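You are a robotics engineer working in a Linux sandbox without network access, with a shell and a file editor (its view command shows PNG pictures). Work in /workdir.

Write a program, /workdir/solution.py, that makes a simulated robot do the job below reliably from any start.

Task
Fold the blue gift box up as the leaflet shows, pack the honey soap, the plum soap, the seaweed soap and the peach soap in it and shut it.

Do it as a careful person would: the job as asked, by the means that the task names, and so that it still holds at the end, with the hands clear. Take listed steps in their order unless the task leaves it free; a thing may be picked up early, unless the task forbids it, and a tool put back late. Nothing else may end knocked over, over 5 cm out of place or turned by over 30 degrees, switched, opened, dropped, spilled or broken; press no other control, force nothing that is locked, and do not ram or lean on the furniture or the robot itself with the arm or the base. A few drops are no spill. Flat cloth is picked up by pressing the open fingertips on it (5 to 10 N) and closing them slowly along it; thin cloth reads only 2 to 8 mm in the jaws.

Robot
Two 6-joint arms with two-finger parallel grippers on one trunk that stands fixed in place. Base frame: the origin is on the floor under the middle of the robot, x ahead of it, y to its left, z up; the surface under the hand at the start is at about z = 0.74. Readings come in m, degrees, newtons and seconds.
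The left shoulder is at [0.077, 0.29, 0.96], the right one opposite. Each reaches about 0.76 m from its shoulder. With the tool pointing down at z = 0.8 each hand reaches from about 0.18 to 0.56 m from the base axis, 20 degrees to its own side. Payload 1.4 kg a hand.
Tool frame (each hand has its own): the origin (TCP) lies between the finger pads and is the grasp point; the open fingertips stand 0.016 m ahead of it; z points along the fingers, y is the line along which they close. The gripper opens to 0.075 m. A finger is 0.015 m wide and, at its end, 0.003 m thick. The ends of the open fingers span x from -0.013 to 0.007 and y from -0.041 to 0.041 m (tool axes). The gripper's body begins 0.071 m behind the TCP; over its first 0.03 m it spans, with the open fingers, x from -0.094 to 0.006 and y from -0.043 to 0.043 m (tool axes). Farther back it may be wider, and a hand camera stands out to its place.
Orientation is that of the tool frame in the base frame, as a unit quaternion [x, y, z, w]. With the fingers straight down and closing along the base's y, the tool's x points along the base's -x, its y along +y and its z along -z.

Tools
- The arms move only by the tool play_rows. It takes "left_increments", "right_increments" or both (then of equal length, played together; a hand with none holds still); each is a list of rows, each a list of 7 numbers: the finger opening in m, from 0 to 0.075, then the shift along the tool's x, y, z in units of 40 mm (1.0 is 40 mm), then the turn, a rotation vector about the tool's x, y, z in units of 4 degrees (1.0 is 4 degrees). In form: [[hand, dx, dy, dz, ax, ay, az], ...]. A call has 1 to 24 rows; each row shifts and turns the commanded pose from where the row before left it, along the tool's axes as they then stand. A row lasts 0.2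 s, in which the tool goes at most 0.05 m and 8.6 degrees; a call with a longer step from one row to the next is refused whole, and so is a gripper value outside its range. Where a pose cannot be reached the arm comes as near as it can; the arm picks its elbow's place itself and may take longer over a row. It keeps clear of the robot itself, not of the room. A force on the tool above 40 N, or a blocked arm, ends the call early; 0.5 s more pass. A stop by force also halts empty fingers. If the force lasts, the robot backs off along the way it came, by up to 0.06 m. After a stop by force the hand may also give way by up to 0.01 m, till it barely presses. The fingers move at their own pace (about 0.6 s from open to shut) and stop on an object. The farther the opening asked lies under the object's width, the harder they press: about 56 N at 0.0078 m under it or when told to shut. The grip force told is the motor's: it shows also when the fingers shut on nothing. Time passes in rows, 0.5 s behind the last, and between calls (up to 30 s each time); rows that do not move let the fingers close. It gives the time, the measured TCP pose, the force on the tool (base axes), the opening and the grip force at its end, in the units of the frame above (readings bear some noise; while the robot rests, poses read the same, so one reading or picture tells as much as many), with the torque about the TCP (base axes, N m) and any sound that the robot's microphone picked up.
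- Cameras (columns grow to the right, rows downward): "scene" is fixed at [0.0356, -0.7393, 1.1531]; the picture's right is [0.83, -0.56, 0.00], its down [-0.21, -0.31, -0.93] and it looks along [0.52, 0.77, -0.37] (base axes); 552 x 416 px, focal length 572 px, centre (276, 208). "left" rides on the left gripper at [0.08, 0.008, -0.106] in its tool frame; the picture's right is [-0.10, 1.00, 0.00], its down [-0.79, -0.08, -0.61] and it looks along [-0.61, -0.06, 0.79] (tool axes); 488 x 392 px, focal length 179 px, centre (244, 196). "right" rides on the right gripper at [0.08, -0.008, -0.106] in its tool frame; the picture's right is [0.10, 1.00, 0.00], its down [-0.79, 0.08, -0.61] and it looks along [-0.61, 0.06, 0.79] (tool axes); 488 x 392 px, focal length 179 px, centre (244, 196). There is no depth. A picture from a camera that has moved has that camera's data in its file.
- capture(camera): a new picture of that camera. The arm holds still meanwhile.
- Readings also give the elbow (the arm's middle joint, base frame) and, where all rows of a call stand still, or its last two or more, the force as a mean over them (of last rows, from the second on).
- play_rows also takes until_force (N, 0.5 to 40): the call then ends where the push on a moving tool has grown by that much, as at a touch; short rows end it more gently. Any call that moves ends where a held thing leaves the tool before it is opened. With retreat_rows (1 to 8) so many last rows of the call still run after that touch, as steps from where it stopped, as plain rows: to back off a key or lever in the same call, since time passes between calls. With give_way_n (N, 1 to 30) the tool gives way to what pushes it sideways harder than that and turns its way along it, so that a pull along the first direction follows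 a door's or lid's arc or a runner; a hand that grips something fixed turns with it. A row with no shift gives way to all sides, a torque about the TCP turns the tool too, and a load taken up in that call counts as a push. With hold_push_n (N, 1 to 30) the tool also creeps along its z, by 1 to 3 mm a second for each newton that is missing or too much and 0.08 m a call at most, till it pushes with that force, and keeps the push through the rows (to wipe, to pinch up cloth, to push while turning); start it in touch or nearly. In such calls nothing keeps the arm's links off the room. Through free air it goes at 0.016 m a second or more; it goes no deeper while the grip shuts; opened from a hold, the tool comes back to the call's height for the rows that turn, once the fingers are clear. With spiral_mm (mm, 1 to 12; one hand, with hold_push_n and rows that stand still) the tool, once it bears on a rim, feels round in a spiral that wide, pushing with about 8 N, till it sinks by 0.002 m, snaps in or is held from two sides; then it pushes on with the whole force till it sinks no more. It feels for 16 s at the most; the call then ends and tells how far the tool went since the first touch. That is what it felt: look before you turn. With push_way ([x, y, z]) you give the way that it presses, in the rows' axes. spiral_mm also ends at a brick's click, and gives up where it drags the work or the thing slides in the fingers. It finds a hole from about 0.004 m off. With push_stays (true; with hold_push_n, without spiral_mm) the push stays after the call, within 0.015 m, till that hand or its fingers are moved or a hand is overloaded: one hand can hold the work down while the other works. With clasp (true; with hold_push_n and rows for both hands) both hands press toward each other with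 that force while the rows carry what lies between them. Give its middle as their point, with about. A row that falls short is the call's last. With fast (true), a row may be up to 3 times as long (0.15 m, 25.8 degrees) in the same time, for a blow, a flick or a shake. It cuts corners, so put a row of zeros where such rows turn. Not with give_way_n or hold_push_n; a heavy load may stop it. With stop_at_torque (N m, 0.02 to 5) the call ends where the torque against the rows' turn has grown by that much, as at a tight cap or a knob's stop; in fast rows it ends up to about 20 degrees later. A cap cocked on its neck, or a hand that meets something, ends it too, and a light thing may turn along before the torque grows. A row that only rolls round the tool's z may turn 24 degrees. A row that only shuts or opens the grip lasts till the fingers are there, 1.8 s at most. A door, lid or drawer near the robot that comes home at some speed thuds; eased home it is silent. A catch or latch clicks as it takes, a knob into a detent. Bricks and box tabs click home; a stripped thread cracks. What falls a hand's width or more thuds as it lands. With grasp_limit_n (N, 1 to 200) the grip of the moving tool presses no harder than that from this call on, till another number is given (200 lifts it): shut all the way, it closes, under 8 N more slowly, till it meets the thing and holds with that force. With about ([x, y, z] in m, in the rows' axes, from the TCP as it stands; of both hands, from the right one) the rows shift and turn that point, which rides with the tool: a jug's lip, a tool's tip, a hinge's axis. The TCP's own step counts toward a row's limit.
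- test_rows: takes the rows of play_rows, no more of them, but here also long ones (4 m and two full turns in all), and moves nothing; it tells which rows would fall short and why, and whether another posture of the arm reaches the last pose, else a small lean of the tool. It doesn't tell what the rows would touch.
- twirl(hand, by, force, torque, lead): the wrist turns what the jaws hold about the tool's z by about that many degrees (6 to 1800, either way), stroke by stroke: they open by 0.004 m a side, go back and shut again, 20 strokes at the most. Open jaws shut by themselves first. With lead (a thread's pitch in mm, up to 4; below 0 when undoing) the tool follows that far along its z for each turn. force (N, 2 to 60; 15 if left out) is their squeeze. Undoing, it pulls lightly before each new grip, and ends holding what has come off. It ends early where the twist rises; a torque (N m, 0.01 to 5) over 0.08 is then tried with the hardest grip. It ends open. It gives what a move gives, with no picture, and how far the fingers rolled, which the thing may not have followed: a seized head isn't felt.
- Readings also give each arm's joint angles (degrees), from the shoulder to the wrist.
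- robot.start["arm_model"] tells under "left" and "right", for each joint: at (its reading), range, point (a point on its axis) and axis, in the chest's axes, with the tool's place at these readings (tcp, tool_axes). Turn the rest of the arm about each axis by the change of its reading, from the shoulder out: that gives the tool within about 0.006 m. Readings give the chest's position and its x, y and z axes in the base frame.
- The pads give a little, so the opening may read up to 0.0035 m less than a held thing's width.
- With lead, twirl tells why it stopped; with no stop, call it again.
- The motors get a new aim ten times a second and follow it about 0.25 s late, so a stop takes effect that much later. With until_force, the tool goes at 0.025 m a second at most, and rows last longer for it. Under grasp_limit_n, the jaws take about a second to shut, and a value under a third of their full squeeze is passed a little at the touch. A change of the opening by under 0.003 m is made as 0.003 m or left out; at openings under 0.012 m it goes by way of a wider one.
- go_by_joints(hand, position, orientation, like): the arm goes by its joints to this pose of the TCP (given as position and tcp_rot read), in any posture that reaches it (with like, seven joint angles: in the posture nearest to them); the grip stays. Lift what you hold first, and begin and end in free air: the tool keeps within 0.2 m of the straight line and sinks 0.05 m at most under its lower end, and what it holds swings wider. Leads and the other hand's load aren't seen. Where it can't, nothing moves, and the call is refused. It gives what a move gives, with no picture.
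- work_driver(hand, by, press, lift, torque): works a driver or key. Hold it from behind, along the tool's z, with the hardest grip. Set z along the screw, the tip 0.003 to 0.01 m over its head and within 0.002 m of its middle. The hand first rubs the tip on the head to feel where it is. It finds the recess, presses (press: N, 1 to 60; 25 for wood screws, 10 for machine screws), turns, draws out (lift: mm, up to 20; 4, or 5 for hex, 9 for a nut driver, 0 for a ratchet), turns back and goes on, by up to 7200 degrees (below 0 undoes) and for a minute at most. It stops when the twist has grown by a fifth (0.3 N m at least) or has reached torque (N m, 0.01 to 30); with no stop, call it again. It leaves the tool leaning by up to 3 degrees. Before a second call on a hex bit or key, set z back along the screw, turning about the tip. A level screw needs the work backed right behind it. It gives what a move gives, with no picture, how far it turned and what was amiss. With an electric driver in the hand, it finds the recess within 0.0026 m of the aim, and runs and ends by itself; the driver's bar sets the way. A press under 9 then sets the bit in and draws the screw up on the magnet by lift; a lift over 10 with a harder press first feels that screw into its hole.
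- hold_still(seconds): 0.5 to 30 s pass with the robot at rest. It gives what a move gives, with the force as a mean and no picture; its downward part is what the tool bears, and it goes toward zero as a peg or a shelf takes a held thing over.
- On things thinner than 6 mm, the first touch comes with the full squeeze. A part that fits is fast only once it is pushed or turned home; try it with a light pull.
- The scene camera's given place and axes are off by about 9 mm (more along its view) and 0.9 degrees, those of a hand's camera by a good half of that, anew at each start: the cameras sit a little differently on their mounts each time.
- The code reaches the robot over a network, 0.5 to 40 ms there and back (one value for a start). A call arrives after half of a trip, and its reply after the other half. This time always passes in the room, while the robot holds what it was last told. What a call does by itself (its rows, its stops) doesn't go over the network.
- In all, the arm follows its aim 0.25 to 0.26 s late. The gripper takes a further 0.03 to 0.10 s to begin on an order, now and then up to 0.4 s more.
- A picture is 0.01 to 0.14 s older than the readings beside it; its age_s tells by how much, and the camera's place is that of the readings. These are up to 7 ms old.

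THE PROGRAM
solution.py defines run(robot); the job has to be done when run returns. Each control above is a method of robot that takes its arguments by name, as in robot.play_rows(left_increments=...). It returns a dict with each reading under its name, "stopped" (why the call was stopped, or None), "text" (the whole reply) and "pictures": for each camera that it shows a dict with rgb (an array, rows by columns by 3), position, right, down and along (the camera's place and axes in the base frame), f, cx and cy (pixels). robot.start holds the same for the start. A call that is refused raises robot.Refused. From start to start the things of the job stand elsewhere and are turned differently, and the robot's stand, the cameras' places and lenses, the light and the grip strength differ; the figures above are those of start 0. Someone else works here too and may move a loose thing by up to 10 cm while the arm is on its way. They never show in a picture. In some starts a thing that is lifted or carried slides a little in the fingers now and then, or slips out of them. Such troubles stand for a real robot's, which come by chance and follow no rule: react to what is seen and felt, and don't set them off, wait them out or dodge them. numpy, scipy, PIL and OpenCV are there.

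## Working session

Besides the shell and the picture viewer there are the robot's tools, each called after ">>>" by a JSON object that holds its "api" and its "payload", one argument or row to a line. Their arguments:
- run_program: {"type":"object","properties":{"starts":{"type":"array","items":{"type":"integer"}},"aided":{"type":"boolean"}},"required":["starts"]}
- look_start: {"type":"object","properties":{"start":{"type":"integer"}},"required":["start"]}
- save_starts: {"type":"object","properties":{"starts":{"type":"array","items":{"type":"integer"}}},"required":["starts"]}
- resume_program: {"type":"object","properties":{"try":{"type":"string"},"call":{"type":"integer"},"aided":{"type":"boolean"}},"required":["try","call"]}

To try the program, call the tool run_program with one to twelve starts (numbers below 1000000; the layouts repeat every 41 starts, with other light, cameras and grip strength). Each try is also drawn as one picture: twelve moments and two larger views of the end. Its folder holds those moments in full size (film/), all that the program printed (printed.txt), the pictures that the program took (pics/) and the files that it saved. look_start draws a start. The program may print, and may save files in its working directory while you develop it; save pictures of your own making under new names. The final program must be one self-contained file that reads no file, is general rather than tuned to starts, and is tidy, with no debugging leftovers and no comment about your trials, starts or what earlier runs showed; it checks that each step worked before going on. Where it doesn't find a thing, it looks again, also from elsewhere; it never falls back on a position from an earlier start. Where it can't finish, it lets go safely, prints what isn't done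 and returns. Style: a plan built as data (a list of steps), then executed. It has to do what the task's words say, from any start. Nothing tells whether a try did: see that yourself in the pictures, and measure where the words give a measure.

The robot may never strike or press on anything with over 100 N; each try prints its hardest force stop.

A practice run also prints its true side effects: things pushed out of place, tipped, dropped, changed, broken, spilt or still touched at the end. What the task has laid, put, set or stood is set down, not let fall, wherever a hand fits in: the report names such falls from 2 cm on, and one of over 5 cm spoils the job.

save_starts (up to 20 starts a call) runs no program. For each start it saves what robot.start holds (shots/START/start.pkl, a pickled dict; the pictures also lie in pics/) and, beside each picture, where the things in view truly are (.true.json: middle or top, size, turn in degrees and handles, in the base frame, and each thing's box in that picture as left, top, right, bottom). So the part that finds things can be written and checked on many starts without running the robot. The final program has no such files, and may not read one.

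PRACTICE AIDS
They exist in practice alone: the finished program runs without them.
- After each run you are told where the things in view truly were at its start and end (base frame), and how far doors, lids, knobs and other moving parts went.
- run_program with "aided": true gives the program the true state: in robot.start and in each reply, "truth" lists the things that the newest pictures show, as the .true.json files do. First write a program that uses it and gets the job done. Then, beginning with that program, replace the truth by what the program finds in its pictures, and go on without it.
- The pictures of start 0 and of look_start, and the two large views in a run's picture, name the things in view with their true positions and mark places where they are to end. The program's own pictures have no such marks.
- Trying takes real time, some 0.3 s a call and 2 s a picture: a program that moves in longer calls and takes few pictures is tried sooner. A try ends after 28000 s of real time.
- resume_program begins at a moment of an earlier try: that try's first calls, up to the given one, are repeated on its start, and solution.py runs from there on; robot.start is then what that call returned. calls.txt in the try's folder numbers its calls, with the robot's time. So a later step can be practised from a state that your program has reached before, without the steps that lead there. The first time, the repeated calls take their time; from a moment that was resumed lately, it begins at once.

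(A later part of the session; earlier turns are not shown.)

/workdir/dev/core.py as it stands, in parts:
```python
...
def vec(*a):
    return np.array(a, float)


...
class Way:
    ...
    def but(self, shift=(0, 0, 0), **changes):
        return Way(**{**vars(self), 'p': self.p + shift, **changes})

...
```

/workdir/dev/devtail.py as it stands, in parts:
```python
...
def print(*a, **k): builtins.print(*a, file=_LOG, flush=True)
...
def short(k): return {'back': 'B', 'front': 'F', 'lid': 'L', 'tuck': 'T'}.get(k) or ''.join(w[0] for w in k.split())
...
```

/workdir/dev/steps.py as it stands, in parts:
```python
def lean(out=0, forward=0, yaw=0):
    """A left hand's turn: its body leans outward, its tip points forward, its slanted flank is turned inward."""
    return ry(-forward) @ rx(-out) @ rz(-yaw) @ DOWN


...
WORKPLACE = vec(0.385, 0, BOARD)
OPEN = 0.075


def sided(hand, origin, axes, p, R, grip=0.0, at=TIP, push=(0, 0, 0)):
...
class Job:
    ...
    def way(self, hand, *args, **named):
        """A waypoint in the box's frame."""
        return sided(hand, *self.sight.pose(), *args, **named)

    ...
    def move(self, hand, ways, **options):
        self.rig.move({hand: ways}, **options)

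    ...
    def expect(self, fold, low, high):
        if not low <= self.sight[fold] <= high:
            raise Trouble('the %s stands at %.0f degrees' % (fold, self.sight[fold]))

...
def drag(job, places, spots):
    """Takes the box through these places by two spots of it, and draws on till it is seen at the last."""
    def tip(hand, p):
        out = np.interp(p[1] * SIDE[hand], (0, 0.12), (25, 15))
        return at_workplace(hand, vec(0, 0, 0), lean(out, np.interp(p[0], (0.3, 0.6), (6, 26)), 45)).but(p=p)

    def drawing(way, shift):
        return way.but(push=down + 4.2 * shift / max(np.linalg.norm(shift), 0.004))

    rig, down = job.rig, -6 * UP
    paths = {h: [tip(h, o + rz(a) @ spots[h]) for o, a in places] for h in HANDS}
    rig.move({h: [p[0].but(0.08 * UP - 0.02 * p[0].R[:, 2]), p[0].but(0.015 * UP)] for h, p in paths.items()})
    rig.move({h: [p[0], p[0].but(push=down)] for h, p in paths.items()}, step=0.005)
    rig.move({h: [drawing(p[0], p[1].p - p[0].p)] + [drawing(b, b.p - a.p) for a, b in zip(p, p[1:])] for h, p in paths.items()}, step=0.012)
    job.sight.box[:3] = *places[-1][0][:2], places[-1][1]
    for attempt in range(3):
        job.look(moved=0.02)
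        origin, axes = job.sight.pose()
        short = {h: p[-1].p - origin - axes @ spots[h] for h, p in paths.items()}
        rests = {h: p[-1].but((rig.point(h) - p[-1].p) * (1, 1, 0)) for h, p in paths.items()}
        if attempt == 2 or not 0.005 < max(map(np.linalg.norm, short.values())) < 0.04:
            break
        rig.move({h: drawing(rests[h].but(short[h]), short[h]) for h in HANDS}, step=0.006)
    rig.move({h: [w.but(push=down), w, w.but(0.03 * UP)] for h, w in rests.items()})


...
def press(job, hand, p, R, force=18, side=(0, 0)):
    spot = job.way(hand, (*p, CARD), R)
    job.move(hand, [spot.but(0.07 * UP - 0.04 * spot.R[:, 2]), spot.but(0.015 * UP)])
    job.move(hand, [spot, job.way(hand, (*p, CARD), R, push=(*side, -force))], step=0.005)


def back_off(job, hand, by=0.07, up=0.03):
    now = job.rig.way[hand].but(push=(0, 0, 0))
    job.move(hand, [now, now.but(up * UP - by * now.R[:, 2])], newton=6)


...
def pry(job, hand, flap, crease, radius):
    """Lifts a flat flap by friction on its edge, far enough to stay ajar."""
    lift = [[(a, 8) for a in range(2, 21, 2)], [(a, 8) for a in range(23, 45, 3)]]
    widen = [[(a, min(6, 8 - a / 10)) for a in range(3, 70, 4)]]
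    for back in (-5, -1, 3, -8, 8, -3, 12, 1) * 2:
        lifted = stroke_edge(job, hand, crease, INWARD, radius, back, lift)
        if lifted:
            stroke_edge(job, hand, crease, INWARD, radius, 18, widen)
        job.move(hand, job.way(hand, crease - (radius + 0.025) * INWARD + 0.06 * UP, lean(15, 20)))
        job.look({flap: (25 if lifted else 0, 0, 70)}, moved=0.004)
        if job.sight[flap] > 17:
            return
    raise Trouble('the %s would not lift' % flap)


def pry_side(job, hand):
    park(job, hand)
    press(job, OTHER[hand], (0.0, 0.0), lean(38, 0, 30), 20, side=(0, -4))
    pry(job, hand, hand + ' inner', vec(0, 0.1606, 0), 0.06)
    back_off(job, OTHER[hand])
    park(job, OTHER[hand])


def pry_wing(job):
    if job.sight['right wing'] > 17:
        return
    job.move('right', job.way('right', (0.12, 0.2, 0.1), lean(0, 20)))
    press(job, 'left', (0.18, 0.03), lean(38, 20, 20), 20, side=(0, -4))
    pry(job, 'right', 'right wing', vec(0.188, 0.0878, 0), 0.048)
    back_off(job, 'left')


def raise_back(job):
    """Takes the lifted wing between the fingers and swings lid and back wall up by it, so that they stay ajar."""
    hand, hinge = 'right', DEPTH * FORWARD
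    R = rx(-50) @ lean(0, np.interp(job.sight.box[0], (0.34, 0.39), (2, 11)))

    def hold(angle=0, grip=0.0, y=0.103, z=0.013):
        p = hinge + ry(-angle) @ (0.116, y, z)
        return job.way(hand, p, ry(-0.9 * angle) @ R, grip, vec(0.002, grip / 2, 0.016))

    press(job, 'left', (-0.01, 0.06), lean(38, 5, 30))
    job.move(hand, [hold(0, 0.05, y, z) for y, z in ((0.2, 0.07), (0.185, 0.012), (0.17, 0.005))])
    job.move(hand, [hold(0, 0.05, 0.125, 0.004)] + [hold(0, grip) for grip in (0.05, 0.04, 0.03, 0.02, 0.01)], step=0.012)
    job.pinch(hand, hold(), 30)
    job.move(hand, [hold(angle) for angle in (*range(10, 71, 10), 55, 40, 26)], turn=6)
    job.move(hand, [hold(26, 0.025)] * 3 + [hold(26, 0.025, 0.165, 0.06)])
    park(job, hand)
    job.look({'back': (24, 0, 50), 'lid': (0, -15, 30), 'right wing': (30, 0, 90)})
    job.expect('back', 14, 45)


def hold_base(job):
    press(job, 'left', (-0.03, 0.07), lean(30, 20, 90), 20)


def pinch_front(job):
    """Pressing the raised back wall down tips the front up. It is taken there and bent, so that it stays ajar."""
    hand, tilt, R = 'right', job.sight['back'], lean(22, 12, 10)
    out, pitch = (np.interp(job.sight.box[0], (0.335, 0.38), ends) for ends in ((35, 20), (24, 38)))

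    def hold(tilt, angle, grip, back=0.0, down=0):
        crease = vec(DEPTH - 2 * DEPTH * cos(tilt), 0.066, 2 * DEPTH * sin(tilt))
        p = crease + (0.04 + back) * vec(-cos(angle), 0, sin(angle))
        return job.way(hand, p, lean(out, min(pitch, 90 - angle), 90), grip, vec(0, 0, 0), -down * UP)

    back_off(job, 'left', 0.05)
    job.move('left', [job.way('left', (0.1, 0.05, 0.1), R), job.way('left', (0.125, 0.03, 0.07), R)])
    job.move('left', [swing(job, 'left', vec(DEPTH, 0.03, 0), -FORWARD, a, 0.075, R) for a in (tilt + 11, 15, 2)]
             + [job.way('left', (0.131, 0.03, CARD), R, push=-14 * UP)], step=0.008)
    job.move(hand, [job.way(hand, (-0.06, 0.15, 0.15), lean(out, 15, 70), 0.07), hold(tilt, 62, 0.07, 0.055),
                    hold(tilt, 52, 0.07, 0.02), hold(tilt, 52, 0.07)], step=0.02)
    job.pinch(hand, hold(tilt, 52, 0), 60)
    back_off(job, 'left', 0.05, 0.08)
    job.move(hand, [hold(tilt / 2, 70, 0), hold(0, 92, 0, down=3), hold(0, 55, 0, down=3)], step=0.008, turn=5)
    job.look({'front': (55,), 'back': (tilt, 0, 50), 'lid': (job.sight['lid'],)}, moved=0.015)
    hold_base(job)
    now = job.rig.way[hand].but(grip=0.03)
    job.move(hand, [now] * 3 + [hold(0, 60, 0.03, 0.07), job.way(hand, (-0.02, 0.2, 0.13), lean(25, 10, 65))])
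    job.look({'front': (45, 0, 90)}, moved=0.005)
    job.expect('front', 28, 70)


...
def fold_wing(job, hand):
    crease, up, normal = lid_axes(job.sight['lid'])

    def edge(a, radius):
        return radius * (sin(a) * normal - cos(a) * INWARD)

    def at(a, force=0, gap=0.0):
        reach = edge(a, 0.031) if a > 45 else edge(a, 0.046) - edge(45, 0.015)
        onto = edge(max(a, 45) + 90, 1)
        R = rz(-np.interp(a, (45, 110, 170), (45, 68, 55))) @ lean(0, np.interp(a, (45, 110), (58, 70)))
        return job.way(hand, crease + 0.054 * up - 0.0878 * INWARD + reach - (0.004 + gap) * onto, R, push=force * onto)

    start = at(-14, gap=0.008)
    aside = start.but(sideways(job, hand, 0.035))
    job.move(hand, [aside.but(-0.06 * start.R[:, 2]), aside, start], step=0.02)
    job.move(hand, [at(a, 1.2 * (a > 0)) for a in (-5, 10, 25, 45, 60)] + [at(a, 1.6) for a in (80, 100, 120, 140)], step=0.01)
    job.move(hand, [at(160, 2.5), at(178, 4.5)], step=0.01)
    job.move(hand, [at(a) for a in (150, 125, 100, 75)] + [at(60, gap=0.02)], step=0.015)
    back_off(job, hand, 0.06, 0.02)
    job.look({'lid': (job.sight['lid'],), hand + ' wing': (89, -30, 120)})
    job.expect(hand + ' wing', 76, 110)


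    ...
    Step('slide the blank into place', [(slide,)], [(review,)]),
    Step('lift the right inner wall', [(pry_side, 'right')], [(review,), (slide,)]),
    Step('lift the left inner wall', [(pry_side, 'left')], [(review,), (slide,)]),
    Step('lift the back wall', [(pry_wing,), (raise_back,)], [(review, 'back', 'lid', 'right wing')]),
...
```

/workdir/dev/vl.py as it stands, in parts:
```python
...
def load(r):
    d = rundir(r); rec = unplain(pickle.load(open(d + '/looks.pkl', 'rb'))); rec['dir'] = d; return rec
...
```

```bash
cd /workdir; grep "far" runs/097_start14/log.txt; dev/L 097_start14 10 | grep -E "L#|drag:(89[0-9]|88[0-9])" | cut -c1-150 | head -44; dev/L 097_start14 3 | grep -E "L#" | cut -c1-70 | paste - - 
```

```text
  far 0.672 [ 1.3 -1.2  1.6 -4.4  2.1 -0.5  2. ] [-0.  -0.  -0.1  0.3  1.8  1.  -2.4]
  L#233 t326 drag:878 (390 -2 2.0) [2.8 1.1 0. ] q0.86/750
  m#234 drag:884 l [ -1 131   2] e[ 1 -3 -1] F[-1  3 -4] g0.0/0.2 r [ -14 -126    2] e[ 8 -2  1] F[-5  1 -5] g0.0/38.5 
  L#237 t326 drag:878 (390 -2 2.0) [ 3.3  0.9 -0. ] q0.86/748
  m#238 drag:884 l [ -1 131   2] e[ 0 -2 -1] F[-2  3 -5] g0.0/0.0 r [ -15 -126    2] e[ 9 -1  1] F[-5  1 -5] g0.0/38.3 
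  L#241 t327 drag:878 (390 -2 2.0) [2.8 1.2 0. ] q0.86/748
  m#242 drag:885 l [ -1 129  32] e[-5  1 -5] F[0 1 3] g0.0/0.1 r [  -5 -128   32] e[-6 -3 -8] F[-1 -1  5] g0.0/38.3 
  L#246 t330 slide:858 (392 -4 2.0) [ 4.7 -1.3  0. ] q0.86/1028
  L#252 t336 drag:878 (390 -2 2.0) [ 3.1  1.1 -0. ] q0.87/750
  m#253 drag:884 l [ -1 130   2] e[ 1 -2 -1] F[-1  3 -5] g0.0/0.0 r [ -14 -124    2] e[ 7 -2  1] F[-5  1 -6] g0.0/37.9 
  L#256 t337 drag:878 (390 -2 1.9) [ 4.1  0.8 -0.1] q0.85/749
  m#257 drag:884 l [ -1 130   2] e[ 0 -2 -1] F[-2  3 -5] g0.0/0.2 r [ -16 -124    2] e[ 8 -1  1] F[-5  1 -6] g0.0/37.9 
  L#260 t338 drag:878 (390 -2 2.0) [ 3.5  1.1 -0. ] q0.86/740
  m#261 drag:885 l [ -1 128  32] e[-6  1 -6] F[0 1 3] g0.0/0.1 r [  -8 -126   32] e[-5 -4 -7] F[0 0 4] g0.0/38.1 
  L#265 t341 slide:858 (392 -4 1.9) [ 5.6 -1.2 -0.1] q0.86/1014
  L#271 t346 drag:878 (390 -2 1.9) [ 3.8  1.1 -0.1] q0.87/749
  m#272 drag:884 l [ -1 131   2] e[ 1 -2 -1] F[-1  3 -5] g0.0/0.1 r [ -13 -125    2] e[ 8 -2  2] F[-5  1 -6] g0.0/38.5 
  L#275 t347 drag:878 (390 -2 1.9) [ 3.9  0.9 -0.1] q0.86/749
  m#276 drag:884 l [ -1 131   2] e[ 0 -2 -1] F[-1  3 -5] g0.0/0.0 r [ -14 -125    2] e[ 8 -1  1] F[-5  1 -5] g0.0/38.8 
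  L#279 t348 drag:878 (389 -2 1.9) [ 3.4  1.3 -0.1] q0.87/748
  m#280 drag:885 l [ -1 128  32] e[-5  1 -6] F[0 1 3] g0.0/0.0 r [  -5 -127   32] e[-5 -3 -7] F[-1  0  4] g0.0/38.3 
  L#284 t351 slide:858 (391 -4 1.9) [ 5.4 -1.1 -0.1] q0.86/1044
  L#60 t67 drag:878 (459 -63 120.0) [2.1 0.  0. ] q0.93/539	  L#65 t71 slide:858 (459 -66 119.1) [ 3.9 -3.  -0.9] q0.96/643
  L#71 t80 drag:878 (418 -65 98.1) [ 3.8 -1.1  0.1] q0.92/428	  L#76 t83 slide:858 (420 -67 98.0) [ 5.5 -2.7 -0. ] q0.95/566
  L#82 t93 drag:878 (384 -42 75.7) [ 4.6  1.2 -0.3] q0.84/487	  L#87 t97 slide:858 (384 -44 75.4) [ 6.  -0.9 -0.6] q0.91/629
  L#93 t106 drag:878 (398 -19 53.4) [ 4.6  2.2 -0.6] q0.90/472	  L#98 t109 slide:858 (398 -21 53.4) [ 4.5  0.2 -0.6] q0.97/637
  L#104 t118 drag:878 (379 -6 17.0) [ 2.6  1.3 -1. ] q0.95/502	  L#108 t120 drag:878 (382 -3 9.4) [ 2.9  1.4 -0.6] q0.94/505
  L#112 t122 drag:878 (383 -3 9.2) [ 3.5  0.7 -0.8] q0.95/509	  L#117 t124 slide:858 (384 -5 9.0) [ 4.8 -0.2 -1. ] q0.97/649
  L#123 t131 drag:878 (385 -1 5.1) [ 5.4  0.3 -0.9] q0.94/569	  L#127 t132 drag:878 (384 0 3.3) [ 3.8  0.3 -0.7] q0.95/553
  L#131 t134 drag:878 (384 -0 3.1) [ 3.6 -0.2 -0.9] q0.95/551	  L#136 t137 slide:858 (385 -0 3.1) [ 4.7 -0.2 -0.9] q0.97/667
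```

```bash
cd /workdir; cat > /tmp/t3.py <<'E'
exec(open('/workdir/dev/vl.py').read())
seen=set()
for d in sorted(glob.glob('/workdir/runs/0[6-9]*')+glob.glob('/workdir/runs/1*'))[::-1]:
    s=d.split('start')[-1]
    try: rec=load(d.split('/')[-1]+'/')
    except Exception: continue
    if s in seen or not rec['views'] or min(rec['views'])>5: continue
    seen.add(s); old={}; out=[]
    for n,v in sorted(rec['views'].items()):
        for k,t in v['T'].items():
            if k.endswith('soap') or (k=='box' and v['k']<3) or 'leaflet' in k:
                c=vec(*t['centre'])
                if k in old and np.linalg.norm(c-old[k])>.008 and (v['k'] not in (1,2,33,34,35,36) or not k.endswith('soap') or (abs(c[1])>.12 and c[2]<.77)): out.append('%d#%d %s %s'%(v['k'],n,k[:5],((c-old[k])*1000).round()[:2]))
                old[k]=c
    print(d[14:],'; '.join(out))
E
python /tmp/t3.py | tr -s ' ' | cut -c1-230
```

```text
097_start7 2#49 plum [ 92. -16.]
097_start6 2#49 plum [ 46. -96.]; 2#64 peach [-51. -55.]; 35#447 seawe [-159. -37.]
097_start3 2#49 plum [76. 10.]; 2#64 peach [-140. -146.]
097_start18 2#49 plum [178. -32.]; 2#64 peach [-145. -163.]
097_start17 1#42 seawe [133. 5.]; 2#64 plum [-147. -104.]; 2#79 peach [ 1. -106.]
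097_start16 1#42 seawe [29. 84.]; 2#77 plum [262. -66.]; 2#92 peach [-47. -27.]; 46#537 plum [-8. 4.]
097_start15 1#42 honey [64. 88.]; 1#57 seawe [34. 94.]; 2#79 plum [-76. -23.]
097_start14 1#42 seawe [-62. 100.]; 35#488 seawe [-29. -17.]
097_start13 1#42 honey [82. 73.]; 1#57 seawe [-29. 77.]; 2#79 plum [109. -25.]
097_start11 2#49 plum [-186. -228.]
093_start9 1#42 honey [-174. 97.]; 2#64 plum [-124. -115.]; 2#79 peach [ 31. -206.]; 43#469 honey [102. -8.]; 43#469 seawe [101. -8.]; 43#469 peach [73. -7.]; 37#485 honey [-2. 6.]; 37#485 plum [109. -8.]; 37#485 seawe [-1. 7.]; 3
093_start8 2#49 plum [ 67. -63.]; 2#64 peach [-192. -128.]
093_start5 2#49 plum [ 99. -177.]; 36#406 peach [-45. 51.]; 36#419 peach [-9. 1.]
093_start4 1#42 honey [162. 41.]; 1#57 seawe [ 85. 208.]
093_start26 2#49 plum [ 23. -217.]; 2#77 peach [ -16. -167.]
093_start21 1#42 honey [ 75. -30.]; 2#64 plum [ 230. -170.]; 2#79 peach [ -76. -179.]; 35#426 seawe [-91. -28.]
093_start2 2#49 plum [-178. -239.]; 2#64 peach [-67. -26.]
093_start12 1#42 honey [77. 2.]; 2#64 plum [ 181. -168.]; 2#79 peach [ 134. -144.]
093_start10 2#49 plum [142. -24.]; 2#64 peach [ 158. -217.]
093_start1 
087_start27 2#40 peach [191. 5.]; 32#312 honey [ 31. -280.]
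087_start22 
087_start0 1#38 honey [81. 41.]
077_start23 2#40 plum [ 77. -26.]; 2#51 peach [ 47. -67.]
```

```bash
cd /workdir; python - <<'E'
p='/workdir/dev/steps.py'; s=open(p).read()
def rep(a,b):
    global s
    assert s.count(a)==1,(a,s.count(a)); s=s.replace(a,b)
rep("drawing(rests[h].but(short[h]), short[h])","drawing(rests[h].but((1 + 0.7 * attempt) * short[h]), short[h])")
rep("hand + ' wing': (89, -30, 120)}","hand + ' wing': (89, -30, 100)}")
rep("job.expect(hand + ' wing', 76, 110)","job.expect(hand + ' wing', 76, 125)")
rep('''def pry_side(job, hand):
''','''def pry_side(job, hand):
    if job.sight[hand + ' inner'] > AJAR:
        return
''')
rep("if job.sight[flap] > 17:","if job.sight[flap] > AJAR:")
rep("if job.sight['right wing'] > 17:","if job.sight['right wing'] > AJAR:")
rep("OPEN = 0.075\n","OPEN = 0.075\nAJAR = 17\n")
rep('''    press(job, 'left', (-0.01, 0.06), lean(38, 5, 30))
''','''    if job.sight['back'] > 14:
        return
    press(job, 'left', (-0.01, 0.06), lean(38, 5, 30))
''')
rep('''    back_off(job, 'left', 0.05)
    job.move('left', [job.way('left', (0.1''','''    if job.sight['front'] > 28:
        return hold_base(job)
    back_off(job, 'left', 0.05)
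    job.move('left', [job.way('left', (0.1''')
rep("[(pry_side, 'right')], [(review,), (slide,)]","[(pry_side, 'right')], [(review, 'right inner'), (slide,)]")
rep("[(pry_side, 'left')], [(review,), (slide,)]","[(pry_side, 'left')], [(review, 'left inner'), (slide,)]")
open(p,'w').write(s)
E
python dev/mk.py force=0,4,7,8,9,11,13,14,17,18,23,28,46
```

```text
(no output)
```

>>> {"api": "run_program", "payload": {
  "starts": [19,20,22,24],
  "aided": true
}}

```text
start 19: the program ran to its end; ended at 369 s after 250 calls; force stops 0; side effects: none; picture: runs/098_start19/film.png
truly, at the start (base frame, m): blue gift box middle [0.444, 0.04, 0.75], turned -90.0 degrees; honey soap middle [0.366, 0.344, 0.758], turned 147.0 degrees; blue gift box inside top [0.448, 0.04, 0.751], turned -90.0 degrees; plum soap middle [0.62, -0.285, 0.758], turned -64.0 degrees; seaweed soap middle [0.523, 0.3, 0.758], turned -129.0 degrees; peach soap middle [0.419, -0.265, 0.758], turned 68.0 degrees; blue gift box right front ear middle [0.36, -0.078, 0.75], turned to -0.0 degrees (shut 90.0, open 0.0); blue gift box right outer wall middle [0.444, -0.086, 0.75], turned to 0.0 degrees (shut 90.0, open 0.0); blue gift box right wall top middle [0.444, -0.118, 0.75], turned to -0.0 degrees (shut 90.0, open 0.0); blue gift box front wall middle [0.358, 0.04, 0.75], turned to 0.0 degrees (shut 90.0, open 0.0); blue gift box right inner wall middle [0.444, -0.15, 0.75], turned to -0.0 degrees (shut 90.0, open 0.0); blue gift box right back ear middle [0.528, -0.078, 0.75], turned to 0.0 degrees (shut 90.0, open 0.0); blue gift box back wall middle [0.53, 0.04, 0.75], turned to -0.0 degrees (shut 90.0, open 0.0); blue gift box left front ear middle [0.36,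 0.158, 0.75], turned to -0.0 degrees (shut 90.0, open 0.0); gift box work board middle [0.528, 0.04, 0.744], turned -90.0 degrees; blue gift box left outer wall middle [0.444, 0.166, 0.75], turned to 0.0 degrees (shut 90.0, open 0.0)
truly, at the end (base frame, m): blue gift box middle [0.393, 0.005, 0.771], turned -90.0 degrees; honey soap middle [0.366, 0.344, 0.758], turned 147.0 degrees; blue gift box inside top [0.397, 0.005, 0.77], turned -90.0 degrees; plum soap middle [0.62, -0.285, 0.758], turned -64.0 degrees; seaweed soap middle [0.523, 0.3, 0.758], turned -129.0 degrees; peach soap middle [0.482, -0.307, 0.758], turned 70.0 degrees; blue gift box left inner wall middle [0.398, 0.192, 0.783], turned to 25.1 degrees (shut 90.0, open 0.0); blue gift box right inner wall middle [0.397, -0.183, 0.782], turned to 22.3 degrees (shut 90.0, open 0.0); blue gift box left wall top middle [0.393, 0.163, 0.771], turned to -0.1 degrees (shut 90.0, open 0.0); blue gift box right wall top middle [0.393, -0.154, 0.771], turned to -0.3 degrees (shut 90.0, open 0.0); blue gift box left outer wall middle [0.393, 0.131, 0.771], turned to 0.3 degrees (shut 90.0, open 0.0); blue gift box right outer wall middle [0.393, -0.121, 0.771], turned to 0.3 degrees (shut 90.0, open 0.0); blue gift box left front ear middle [0.315, 0.123, 0.803], turned to 0.3 degrees (shut 90.0, open 0.0); blue gift box right front ear middle [0.315, -0.113, 0.803], turned to 0.0 degrees (shut 90.0, open 0.0); blue gift box left back ear middle [0.473, 0.123, 0.75], turned to 0.0 degrees (shut 90.0, open 0.0); blue gift box right back ear middle [0.473, -0.113, 0.75], turned to 0.0 degrees (shut 90.0, open 0.0)
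truly, parts that move: blue gift box right front ear turns from 90 (shut) to 0 (open) degrees: -0 at the start, -0 to -0 on the way, 0 at the end; blue gift box right outer wall turns from 90 (shut) to 0 (open) degrees: 0 at the start, 0 to 9.3 on the way, 0.3 at the end; blue gift box right wall top turns from 90 (shut) to 0 (open) degrees: -0 at the start, -0.3 to 13.7 on the way, -0.3 at the end; blue gift box front wall turns from 90 (shut) to 0 (open) degrees: 0 at the start, 0 to 0.1 on the way, 0.1 at the end; blue gift box right inner wall turns from 90 (shut) to 0 (open) degrees: -0 at the start, -0 to 52.8 on the way, 22.3 at the end; blue gift box right back ear turns from 90 (shut) to 0 (open) degrees: 0 at the start, 0 to 0 on the way, 0 at the end; blue gift box back wall turns from 90 (shut) to 0 (open) degrees: -0 at the start, -0 to 23.9 on the way, 22 at the end; blue gift box left front ear turns from 90 (shut) to 0 (open) degrees: -0 at the start, -0 to 0.3 on the way, 0.3 at the end

start 20: the program ran to its end; ended at 904 s after 612 calls; force stops 0; side effects: none; picture: runs/098_start20/film.png
truly, at the start (base frame, m): blue gift box middle [0.344, -0.01, 0.75], turned -90.0 degrees; honey soap middle [0.517, 0.261, 0.758], turned -45.0 degrees; blue gift box inside top [0.348, -0.01, 0.751], turned -90.0 degrees; plum soap middle [0.345, -0.397, 0.758], turned 32.0 degrees; seaweed soap middle [0.438, 0.378, 0.758], turned 14.0 degrees; peach soap middle [0.464, -0.374, 0.758], turned 101.0 degrees; blue gift box right inner wall middle [0.344, -0.2, 0.75], turned to -0.0 degrees (shut 90.0, open 0.0); blue gift box right wall top middle [0.344, -0.168, 0.75], turned to -0.0 degrees (shut 90.0, open 0.0); blue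 gift box left outer wall middle [0.344, 0.116, 0.75], turned to 0.0 degrees (shut 90.0, open 0.0); blue gift box left wall top middle [0.344, 0.148, 0.75], turned to -0.0 degrees (shut 90.0, open 0.0); blue gift box left front ear middle [0.26, 0.108, 0.75], turned to -0.0 degrees (shut 90.0, open 0.0); blue gift box right outer wall middle [0.344, -0.136, 0.75], turned to 0.0 degrees (shut 90.0, open 0.0); blue gift box left inner wall middle [0.344, 0.18, 0.75], turned to -0.0 degrees (shut 90.0, open 0.0); blue gift box right front ear middle [0.26, -0.128, 0.75], turned to -0.0 degrees (shut 90.0, open 0.0); blue gift box right back ear middle [0.428, -0.128, 0.75], turned to 0.0 degrees (shut 90.0, open 0.0); blue gift box left back ear middle [0.428, 0.108, 0.75], turned to 0.0 degrees (shut 90.0, open 0.0)
truly, at the end (base frame, m): blue gift box middle [0.347, -0.026, 0.783], turned -93.0 degrees; honey soap middle [0.346, 0.342, 0.758], turned -71.0 degrees; seaweed soap middle [0.438, 0.378, 0.758], turned 14.0 degrees; peach soap middle [0.464, -0.374, 0.758], turned 101.0 degrees; blue gift box right inner wall middle [0.346, -0.213, 0.794], turned to 25.3 degrees (shut 90.0, open 0.0); blue gift box left inner wall middle [0.364, 0.161, 0.794], turned to 26.0 degrees (shut 90.0, open 0.0); blue gift box right wall top middle [0.339, -0.184, 0.784], turned to 0.0 degrees (shut 90.0, open 0.0); blue gift box right front ear middle [0.333, -0.116, 0.829], turned to 95.2 degrees (shut 90.0, open 0.0); blue gift box right outer wall middle [0.341, -0.152, 0.784], turned to 0.7 degrees (shut 90.0, open 0.0); blue gift box left wall top middle [0.354, 0.132, 0.784], turned to 0.1 degrees (shut 90.0, open 0.0); blue gift box right back ear middle [0.41, -0.121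, 0.78], turned to 93.7 degrees (shut 90.0, open 0.0); blue gift box right lid wing middle [0.503, -0.133, 0.777], turned to 56.1 degrees (shut 90.0, open 0.0); blue gift box left outer wall middle [0.353, 0.1, 0.784], turned to 0.5 degrees (shut 90.0, open 0.0); blue gift box left front ear middle [0.342, 0.066, 0.829], turned to 95.1 degrees (shut 90.0, open 0.0); blue gift box left back ear middle [0.418, 0.065, 0.78], turned to 89.5 degrees (shut 90.0, open 0.0); blue gift box left lid wing middle [0.511, 0.077, 0.759], turned to 0.1 degrees (shut 90.0, open 0.0)
truly, parts that move: blue gift box right inner wall turns from 90 (shut) to 0 (open) degrees: -0 at the start, -0 to 57.8 on the way, 25.3 at the end; blue gift box right wall top turns from 90 (shut) to 0 (open) degrees: -0 at the start, -0.1 to 12.8 on the way, 0 at the end; blue gift box left outer wall turns from 90 (shut) to 0 (open) degrees: 0 at the start, 0 to 4.5 on the way, 0.5 at the end; blue gift box left wall top turns from 90 (shut) to 0 (open) degrees: -0 at the start, -0.4 to 14.1 on the way, 0.1 at the end; blue gift box left front ear turns from 90 (shut) to 0 (open) degrees: -0 at the start, -80.4 to 172 on the way, 95.1 at the end; blue gift box right outer wall turns from 90 (shut) to 0 (open) degrees: 0 at the start, 0 to 7.3 on the way, 0.7 at the end; blue gift box left inner wall turns from 90 (shut) to 0 (open) degrees: -0 at the start, -0 to 59.1 on the way, 26 at the end; blue gift box right front ear turns from 90 (shut) to 0 (open) degrees: -0 at the start, -80.4 to 172 on the way, 95.2 at the end

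start 22: the program ran to its end; ended at 388 s after 266 calls; force stops 0; side effects: none; picture: runs/098_start22/film.png
truly, at the start (base frame, m): blue gift box middle [0.372, -0.006, 0.75], turned -131.0 degrees; honey soap middle [0.261, 0.189, 0.758], turned -130.0 degrees; blue gift box inside top [0.375, -0.009, 0.751], turned -131.0 degrees; plum soap middle [0.298, -0.335, 0.758], turned 73.0 degrees; seaweed soap middle [0.466, 0.386, 0.758], turned 32.0 degrees; peach soap middle [0.415, -0.368, 0.758], turned -169.0 degrees; blue gift box right wall top middle [0.267, -0.125, 0.75], turned to -0.0 degrees (shut 90.0, open 0.0); blue gift box right outer wall middle [0.288, -0.101, 0.75], turned to 0.0 degrees (shut 90.0, open 0.0); blue gift box right back ear middle [0.357, -0.151, 0.75], turned to 0.0 degrees (shut 90.0, open 0.0); blue gift box right inner wall middle [0.246, -0.149, 0.75], turned to -0.0 degrees (shut 90.0, open 0.0); blue gift box right front ear middle [0.23, -0.039, 0.75], turned to -0.0 degrees (shut 90.0, open 0.0); blue gift box front wall middle [0.307, 0.05, 0.75], turned to 0.0 degrees (shut 90.0, open 0.0); blue gift box left front ear middle [0.386, 0.138, 0.75], turned to -0.0 degrees (shut 90.0, open 0.0); blue gift box right lid wing middle [0.428, -0.203, 0.75], turned to 0.0 degrees (shut 90.0, open 0.0); blue gift box back wall middle [0.436, -0.063, 0.75], turned to -0.0 degrees (shut 90.0, open 0.0); blue gift box left outer wall middle [0.455, 0.088, 0.75], turned to 0.0 degrees (shut 90.0, open 0.0)
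truly, at the end (base frame, m): blue gift box middle [0.392, -0.002, 0.771], turned -89.0 degrees; honey soap middle [0.462, 0.285, 0.758], turned -160.0 degrees; blue gift box inside top [0.396, -0.002, 0.77], turned -89.0 degrees; plum soap middle [0.298, -0.335, 0.758], turned 73.0 degrees; seaweed soap middle [0.466, 0.386, 0.758], turned 32.0 degrees; peach soap middle [0.415, -0.368, 0.758], turned -169.0 degrees; blue gift box right inner wall middle [0.401, -0.189, 0.783], turned to 26.1 degrees (shut 90.0, open 0.0); blue gift box left inner wall middle [0.392, 0.186, 0.782], turned to 23.0 degrees (shut 90.0, open 0.0); blue gift box right wall top middle [0.395, -0.16, 0.771], turned to -0.2 degrees (shut 90.0, open 0.0); blue gift box left wall top middle [0.388, 0.157, 0.771], turned to -0.2 degrees (shut 90.0, open 0.0); blue gift box right outer wall middle [0.394, -0.128, 0.771], turned to 0.3 degrees (shut 90.0, open 0.0); blue gift box left outer wall middle [0.389, 0.124, 0.771], turned to 0.3 degrees (shut 90.0, open 0.0); blue gift box right front ear middle [0.316, -0.122, 0.802], turned to 0.1 degrees (shut 90.0, open 0.0); blue gift box left front ear middle [0.31, 0.115, 0.802], turned to 0.2 degrees (shut 90.0, open 0.0); blue gift box right back ear middle [0.475, -0.118, 0.75], turned to 0.0 degrees (shut 90.0, open 0.0); blue gift box left back ear middle [0.469, 0.118, 0.75], turned to 0.1 degrees (shut 90.0, open 0.0)
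truly, parts that move: blue gift box right wall top turns from 90 (shut) to 0 (open) degrees: -0 at the start, -1.2 to 12.5 on the way, -0.2 at the end; blue gift box right outer wall turns from 90 (shut) to 0 (open) degrees: 0 at the start, 0 to 9.1 on the way, 0.3 at the end; blue gift box right back ear turns from 90 (shut) to 0 (open) degrees: 0 at the start, 0 to 0 on the way, 0 at the end; blue gift box right inner wall turns from 90 (shut) to 0 (open) degrees: -0 at the start, -0 to 58.1 on the way, 26.1 at the end; blue gift box right front ear turns from 90 (shut) to 0 (open) degrees: -0 at the start, -0 to 0.1 on the way, 0.1 at the end; blue gift box front wall turns from 90 (shut) to 0 (open) degrees: 0 at the start, 0 to 0.1 on the way, 0 at the end; blue gift box left front ear turns from 90 (shut) to 0 (open) degrees: -0 at the start, -0 to 0.2 on the way, 0.2 at the end; blue gift box right lid wing turns from 90 (shut) to 0 (open) degrees: 0 at the start, 0 to 89.6 on the way, 42.9 at the end

start 24: the program ran to its end; ended at 493 s after 347 calls; force stops 0; side effects: none; picture: runs/098_start24/film.png
truly, at the start (base frame, m): blue gift box middle [0.524, -0.014, 0.75], turned 123.0 degrees; honey soap middle [0.386, 0.278, 0.758], turned 123.0 degrees; blue gift box inside top [0.521, -0.016, 0.751], turned 123.0 degrees; plum soap middle [0.533, -0.289, 0.758], turned -158.0 degrees; seaweed soap middle [0.313, 0.306, 0.758], turned -55.0 degrees; peach soap middle [0.461, -0.408, 0.758], turned 64.0 degrees; blue gift box tuck flap middle [0.311, -0.15, 0.75], turned to 0.0 degrees (shut 90.0, open 0.0); blue gift box right back ear middle [0.389, 0.04, 0.75], turned to 0.0 degrees (shut 90.0, open 0.0); blue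 gift box lid middle [0.38, -0.106, 0.75], turned to 0.0 degrees (shut 90.0, open 0.0); blue gift box right lid wing middle [0.32, -0.015, 0.75], turned to 0.0 degrees (shut 90.0, open 0.0); blue gift box right inner wall middle [0.421, 0.146, 0.75], turned to -0.0 degrees (shut 90.0, open 0.0); blue gift box right wall top middle [0.438, 0.119, 0.75], turned to -0.0 degrees (shut 90.0, open 0.0); blue gift box right outer wall middle [0.456, 0.092, 0.75], turned to 0.0 degrees (shut 90.0, open 0.0); blue gift box left lid wing middle [0.438, -0.2, 0.75], turned to 0.0 degrees (shut 90.0, open 0.0); blue gift box back wall middle [0.452, -0.061, 0.75], turned to -0.0 degrees (shut 90.0, open 0.0); gift box work board middle [0.478, -0.06, 0.744], turned -90.0 degrees
truly, at the end (base frame, m): blue gift box middle [0.383, 0.002, 0.771], turned -89.0 degrees; honey soap middle [0.457, 0.3, 0.758], turned 111.0 degrees; blue gift box inside top [0.387, 0.002, 0.77], turned -89.0 degrees; plum soap middle [0.392, -0.343, 0.758], turned -90.0 degrees; seaweed soap middle [0.41, 0.405, 0.749], turned -69.0 degrees; peach soap middle [0.461, -0.408, 0.758], turned 64.0 degrees; blue gift box right inner wall middle [0.391, -0.185, 0.783], turned to 25.8 degrees (shut 90.0, open 0.0); blue gift box left inner wall middle [0.385, 0.19, 0.783], turned to 24.6 degrees (shut 90.0, open 0.0); blue gift box right wall top middle [0.385, -0.156, 0.771], turned to -0.1 degrees (shut 90.0, open 0.0); blue gift box left wall top middle [0.381, 0.161, 0.771], turned to -0.2 degrees (shut 90.0, open 0.0); blue gift box right outer wall middle [0.385, -0.124, 0.771], turned to 0.3 degrees (shut 90.0, open 0.0); blue gift box left outer wall middle [0.381, 0.128, 0.771], turned to 0.3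 degrees (shut 90.0, open 0.0); blue gift box right front ear middle [0.306, -0.117, 0.802], turned to 0.1 degrees (shut 90.0, open 0.0); blue gift box left front ear middle [0.303, 0.119, 0.802], turned to 0.3 degrees (shut 90.0, open 0.0); blue gift box right back ear middle [0.465, -0.115, 0.75], turned to 0.0 degrees (shut 90.0, open 0.0); blue gift box left back ear middle [0.462, 0.122, 0.75], turned to 0.0 degrees (shut 90.0, open 0.0)
truly, parts that move: blue gift box tuck flap turns from 90 (shut) to 0 (open) degrees: 0 at the start, 0 to 0.1 on the way, 0.1 at the end; blue gift box right back ear turns from 90 (shut) to 0 (open) degrees: 0 at the start, 0 to 0.1 on the way, 0 at the end; blue gift box lid turns from 90 (shut) to 0 (open) degrees: 0 at the start, -1.9 to 0.1 on the way, -0.2 at the end; blue gift box right lid wing turns from 90 (shut) to 0 (open) degrees: 0 at the start, 0 to 88.5 on the way, 42.4 at the end; blue gift box right inner wall turns from 90 (shut) to 0 (open) degrees: -0 at the start, -0 to 58.5 on the way, 25.8 at the end; blue gift box right wall top turns from 90 (shut) to 0 (open) degrees: -0 at the start, -0.3 to 13.3 on the way, -0.1 at the end; blue gift box right outer wall turns from 90 (shut) to 0 (open) degrees: 0 at the start, 0 to 5.6 on the way, 0.3 at the end; blue gift box left lid wing turns from 90 (shut) to 0 (open) degrees: 0 at the start, 0 to 0.1 on the way, 0.1 at the end
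```

```bash
cd /workdir; sed -i "s/elif 'stops so far' in l: pass/elif 'stops so far' in l or \"'forced'\" in l: pass\n        elif 'leant on' in l: odd.append('%d:leant'%k)\n        elif 'passed its limit' in l: odd.append('%d:STOP'%k)/" dev/S; R=$(ls runs | tail -1 | cut -c1-3); dev/S $R | cut -c1-520
```

```text
== 098_start19 3x2: 4:ri22 4:ri21 5:li22 6:rw42 7:B19,L4,rw41 6:B-1,L1,rw41 6:B-1,L1,rw41 6:B-1,L1,rw42
    6:q0.70 6:TILT22 
    7:FAILED Trouble('the right hand missed the card') [('raise_back', 1137)] 
    7:END #198 B=22 li=25 rw=42 [[0.383, 0.003, 0.75], -91.0, 0] 6:q0.67 
    7:END #219 B=22 li=25 rw=42 [[0.386, 0.004, 0.75], -91.0, 0] 
    7:END #240 B=22 li=25 rw=42 [[0.388, 0.005, 0.75], -90.0, 0] 
    7:GAVE UP lift the back wall
== 098_start20 3x4: 4x2:ri28 4:ri29 4x4: 5:li28 6x2:rw43 7:B21,L1,rw43 6:B22,L0,rw43 8x2:F43 8:B-2,L2,F9 8x2:F44 9:B67,L-16,F44,rw84 9:B67,L-16,F44 9:B70,L-18,F44,rw83 10x8: 11:F91,lfe-39,rfe-37,B67 10:B67,F91,lfe-39,rfe-38 10x4: 11:F96,lfe-43,rfe-40,B67 13:F89,L-17,rfe94 12:F91,rfe96 13:F90,L-16,rfe99 14:B48,L-15,rbe99 14:B49,rbe93 14:B45,L-15,rbe101 17:F90,L-15,lfe96 15:F90,lfe95 17:F89,L-14,lfe97 18:B38,L-14,lbe89 18:B38,lbe89 18:B38,lbe89 18:B38,lbe89
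    8:q0.67 8:TILT22 9:leant 9:rw84/43 9:rw83/43 10:rw83/43 11:rw86/43 10:rw88/43 11:rw88/43 13:rw88/43 12:rw88/43 14:rw80/56 15:rw73/56 18:rw70/56 18:q0.00 18:TILT37 
    18:FAILED Trouble('the box is not where it was expected') [('review', 1626), ('logged_look', 1752)] 
    18:END #570 ri=25 lfe=95 li=26 rfe=95 rbe=94 lbe=90 rw=56 [[0.347, -0.026, 0.783], -93.0, 37] 
    18:END #586 ri=25 lfe=95 li=26 rfe=95 rbe=94 lbe=90 rw=56 [[0.347, -0.026, 0.783], -93.0, 37] 
    18:END #602 ri=25 lfe=95 li=26 rfe=95 rbe=94 lbe=90 rw=56 [[0.347, -0.026, 0.783], -93.0, 37] 
    18:GAVE UP fold the left back ear in
== 098_start22 3x4: 4:ri27 4:ri30 5:li24 6x2:rw43 7:B21,L2,rw42 6:B-1,L1,rw42 6:B-1,L1,rw43 6:B-2,L2,rw43
    6:q0.66 6:TILT22 
    7:FAILED Trouble('the right hand missed the card') [('raise_back', 1137)] 
    7:END #214 rw=43 li=23 [[0.382, -0.004, 0.75], -90.0, 0] 6:q0.67 
    7:END #235 rw=43 li=23 [[0.384, -0.003, 0.75], -89.0, 0] 6:q0.63 
    7:END #256 rw=43 li=23 [[0.386, -0.002, 0.75], -88.0, 0] 
    7:GAVE UP lift the back wall
== 098_start24 3x15: 4:ri27 4:ri28 5:li28 6:rw42 7:B23,L-1,rw42 6:B-1,L1,rw41 6:B-0,L1,rw41 6:B-1,L1,rw42
    6:q0.66 6:TILT22 
    7:FAILED Trouble('the right hand missed the card') [('raise_back', 1137)] 
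    7:END #295 rw=42 li=25 [[0.375, 0.002, 0.75], -90.0, 0] 6:q0.65 
    7:END #316 rw=42 li=25 [[0.377, 0.002, 0.75], -90.0, 0] 
    7:END #337 rw=42 li=25 [[0.378, 0.002, 0.75], -89.0, 0] 
    7:GAVE UP lift the back wall
```

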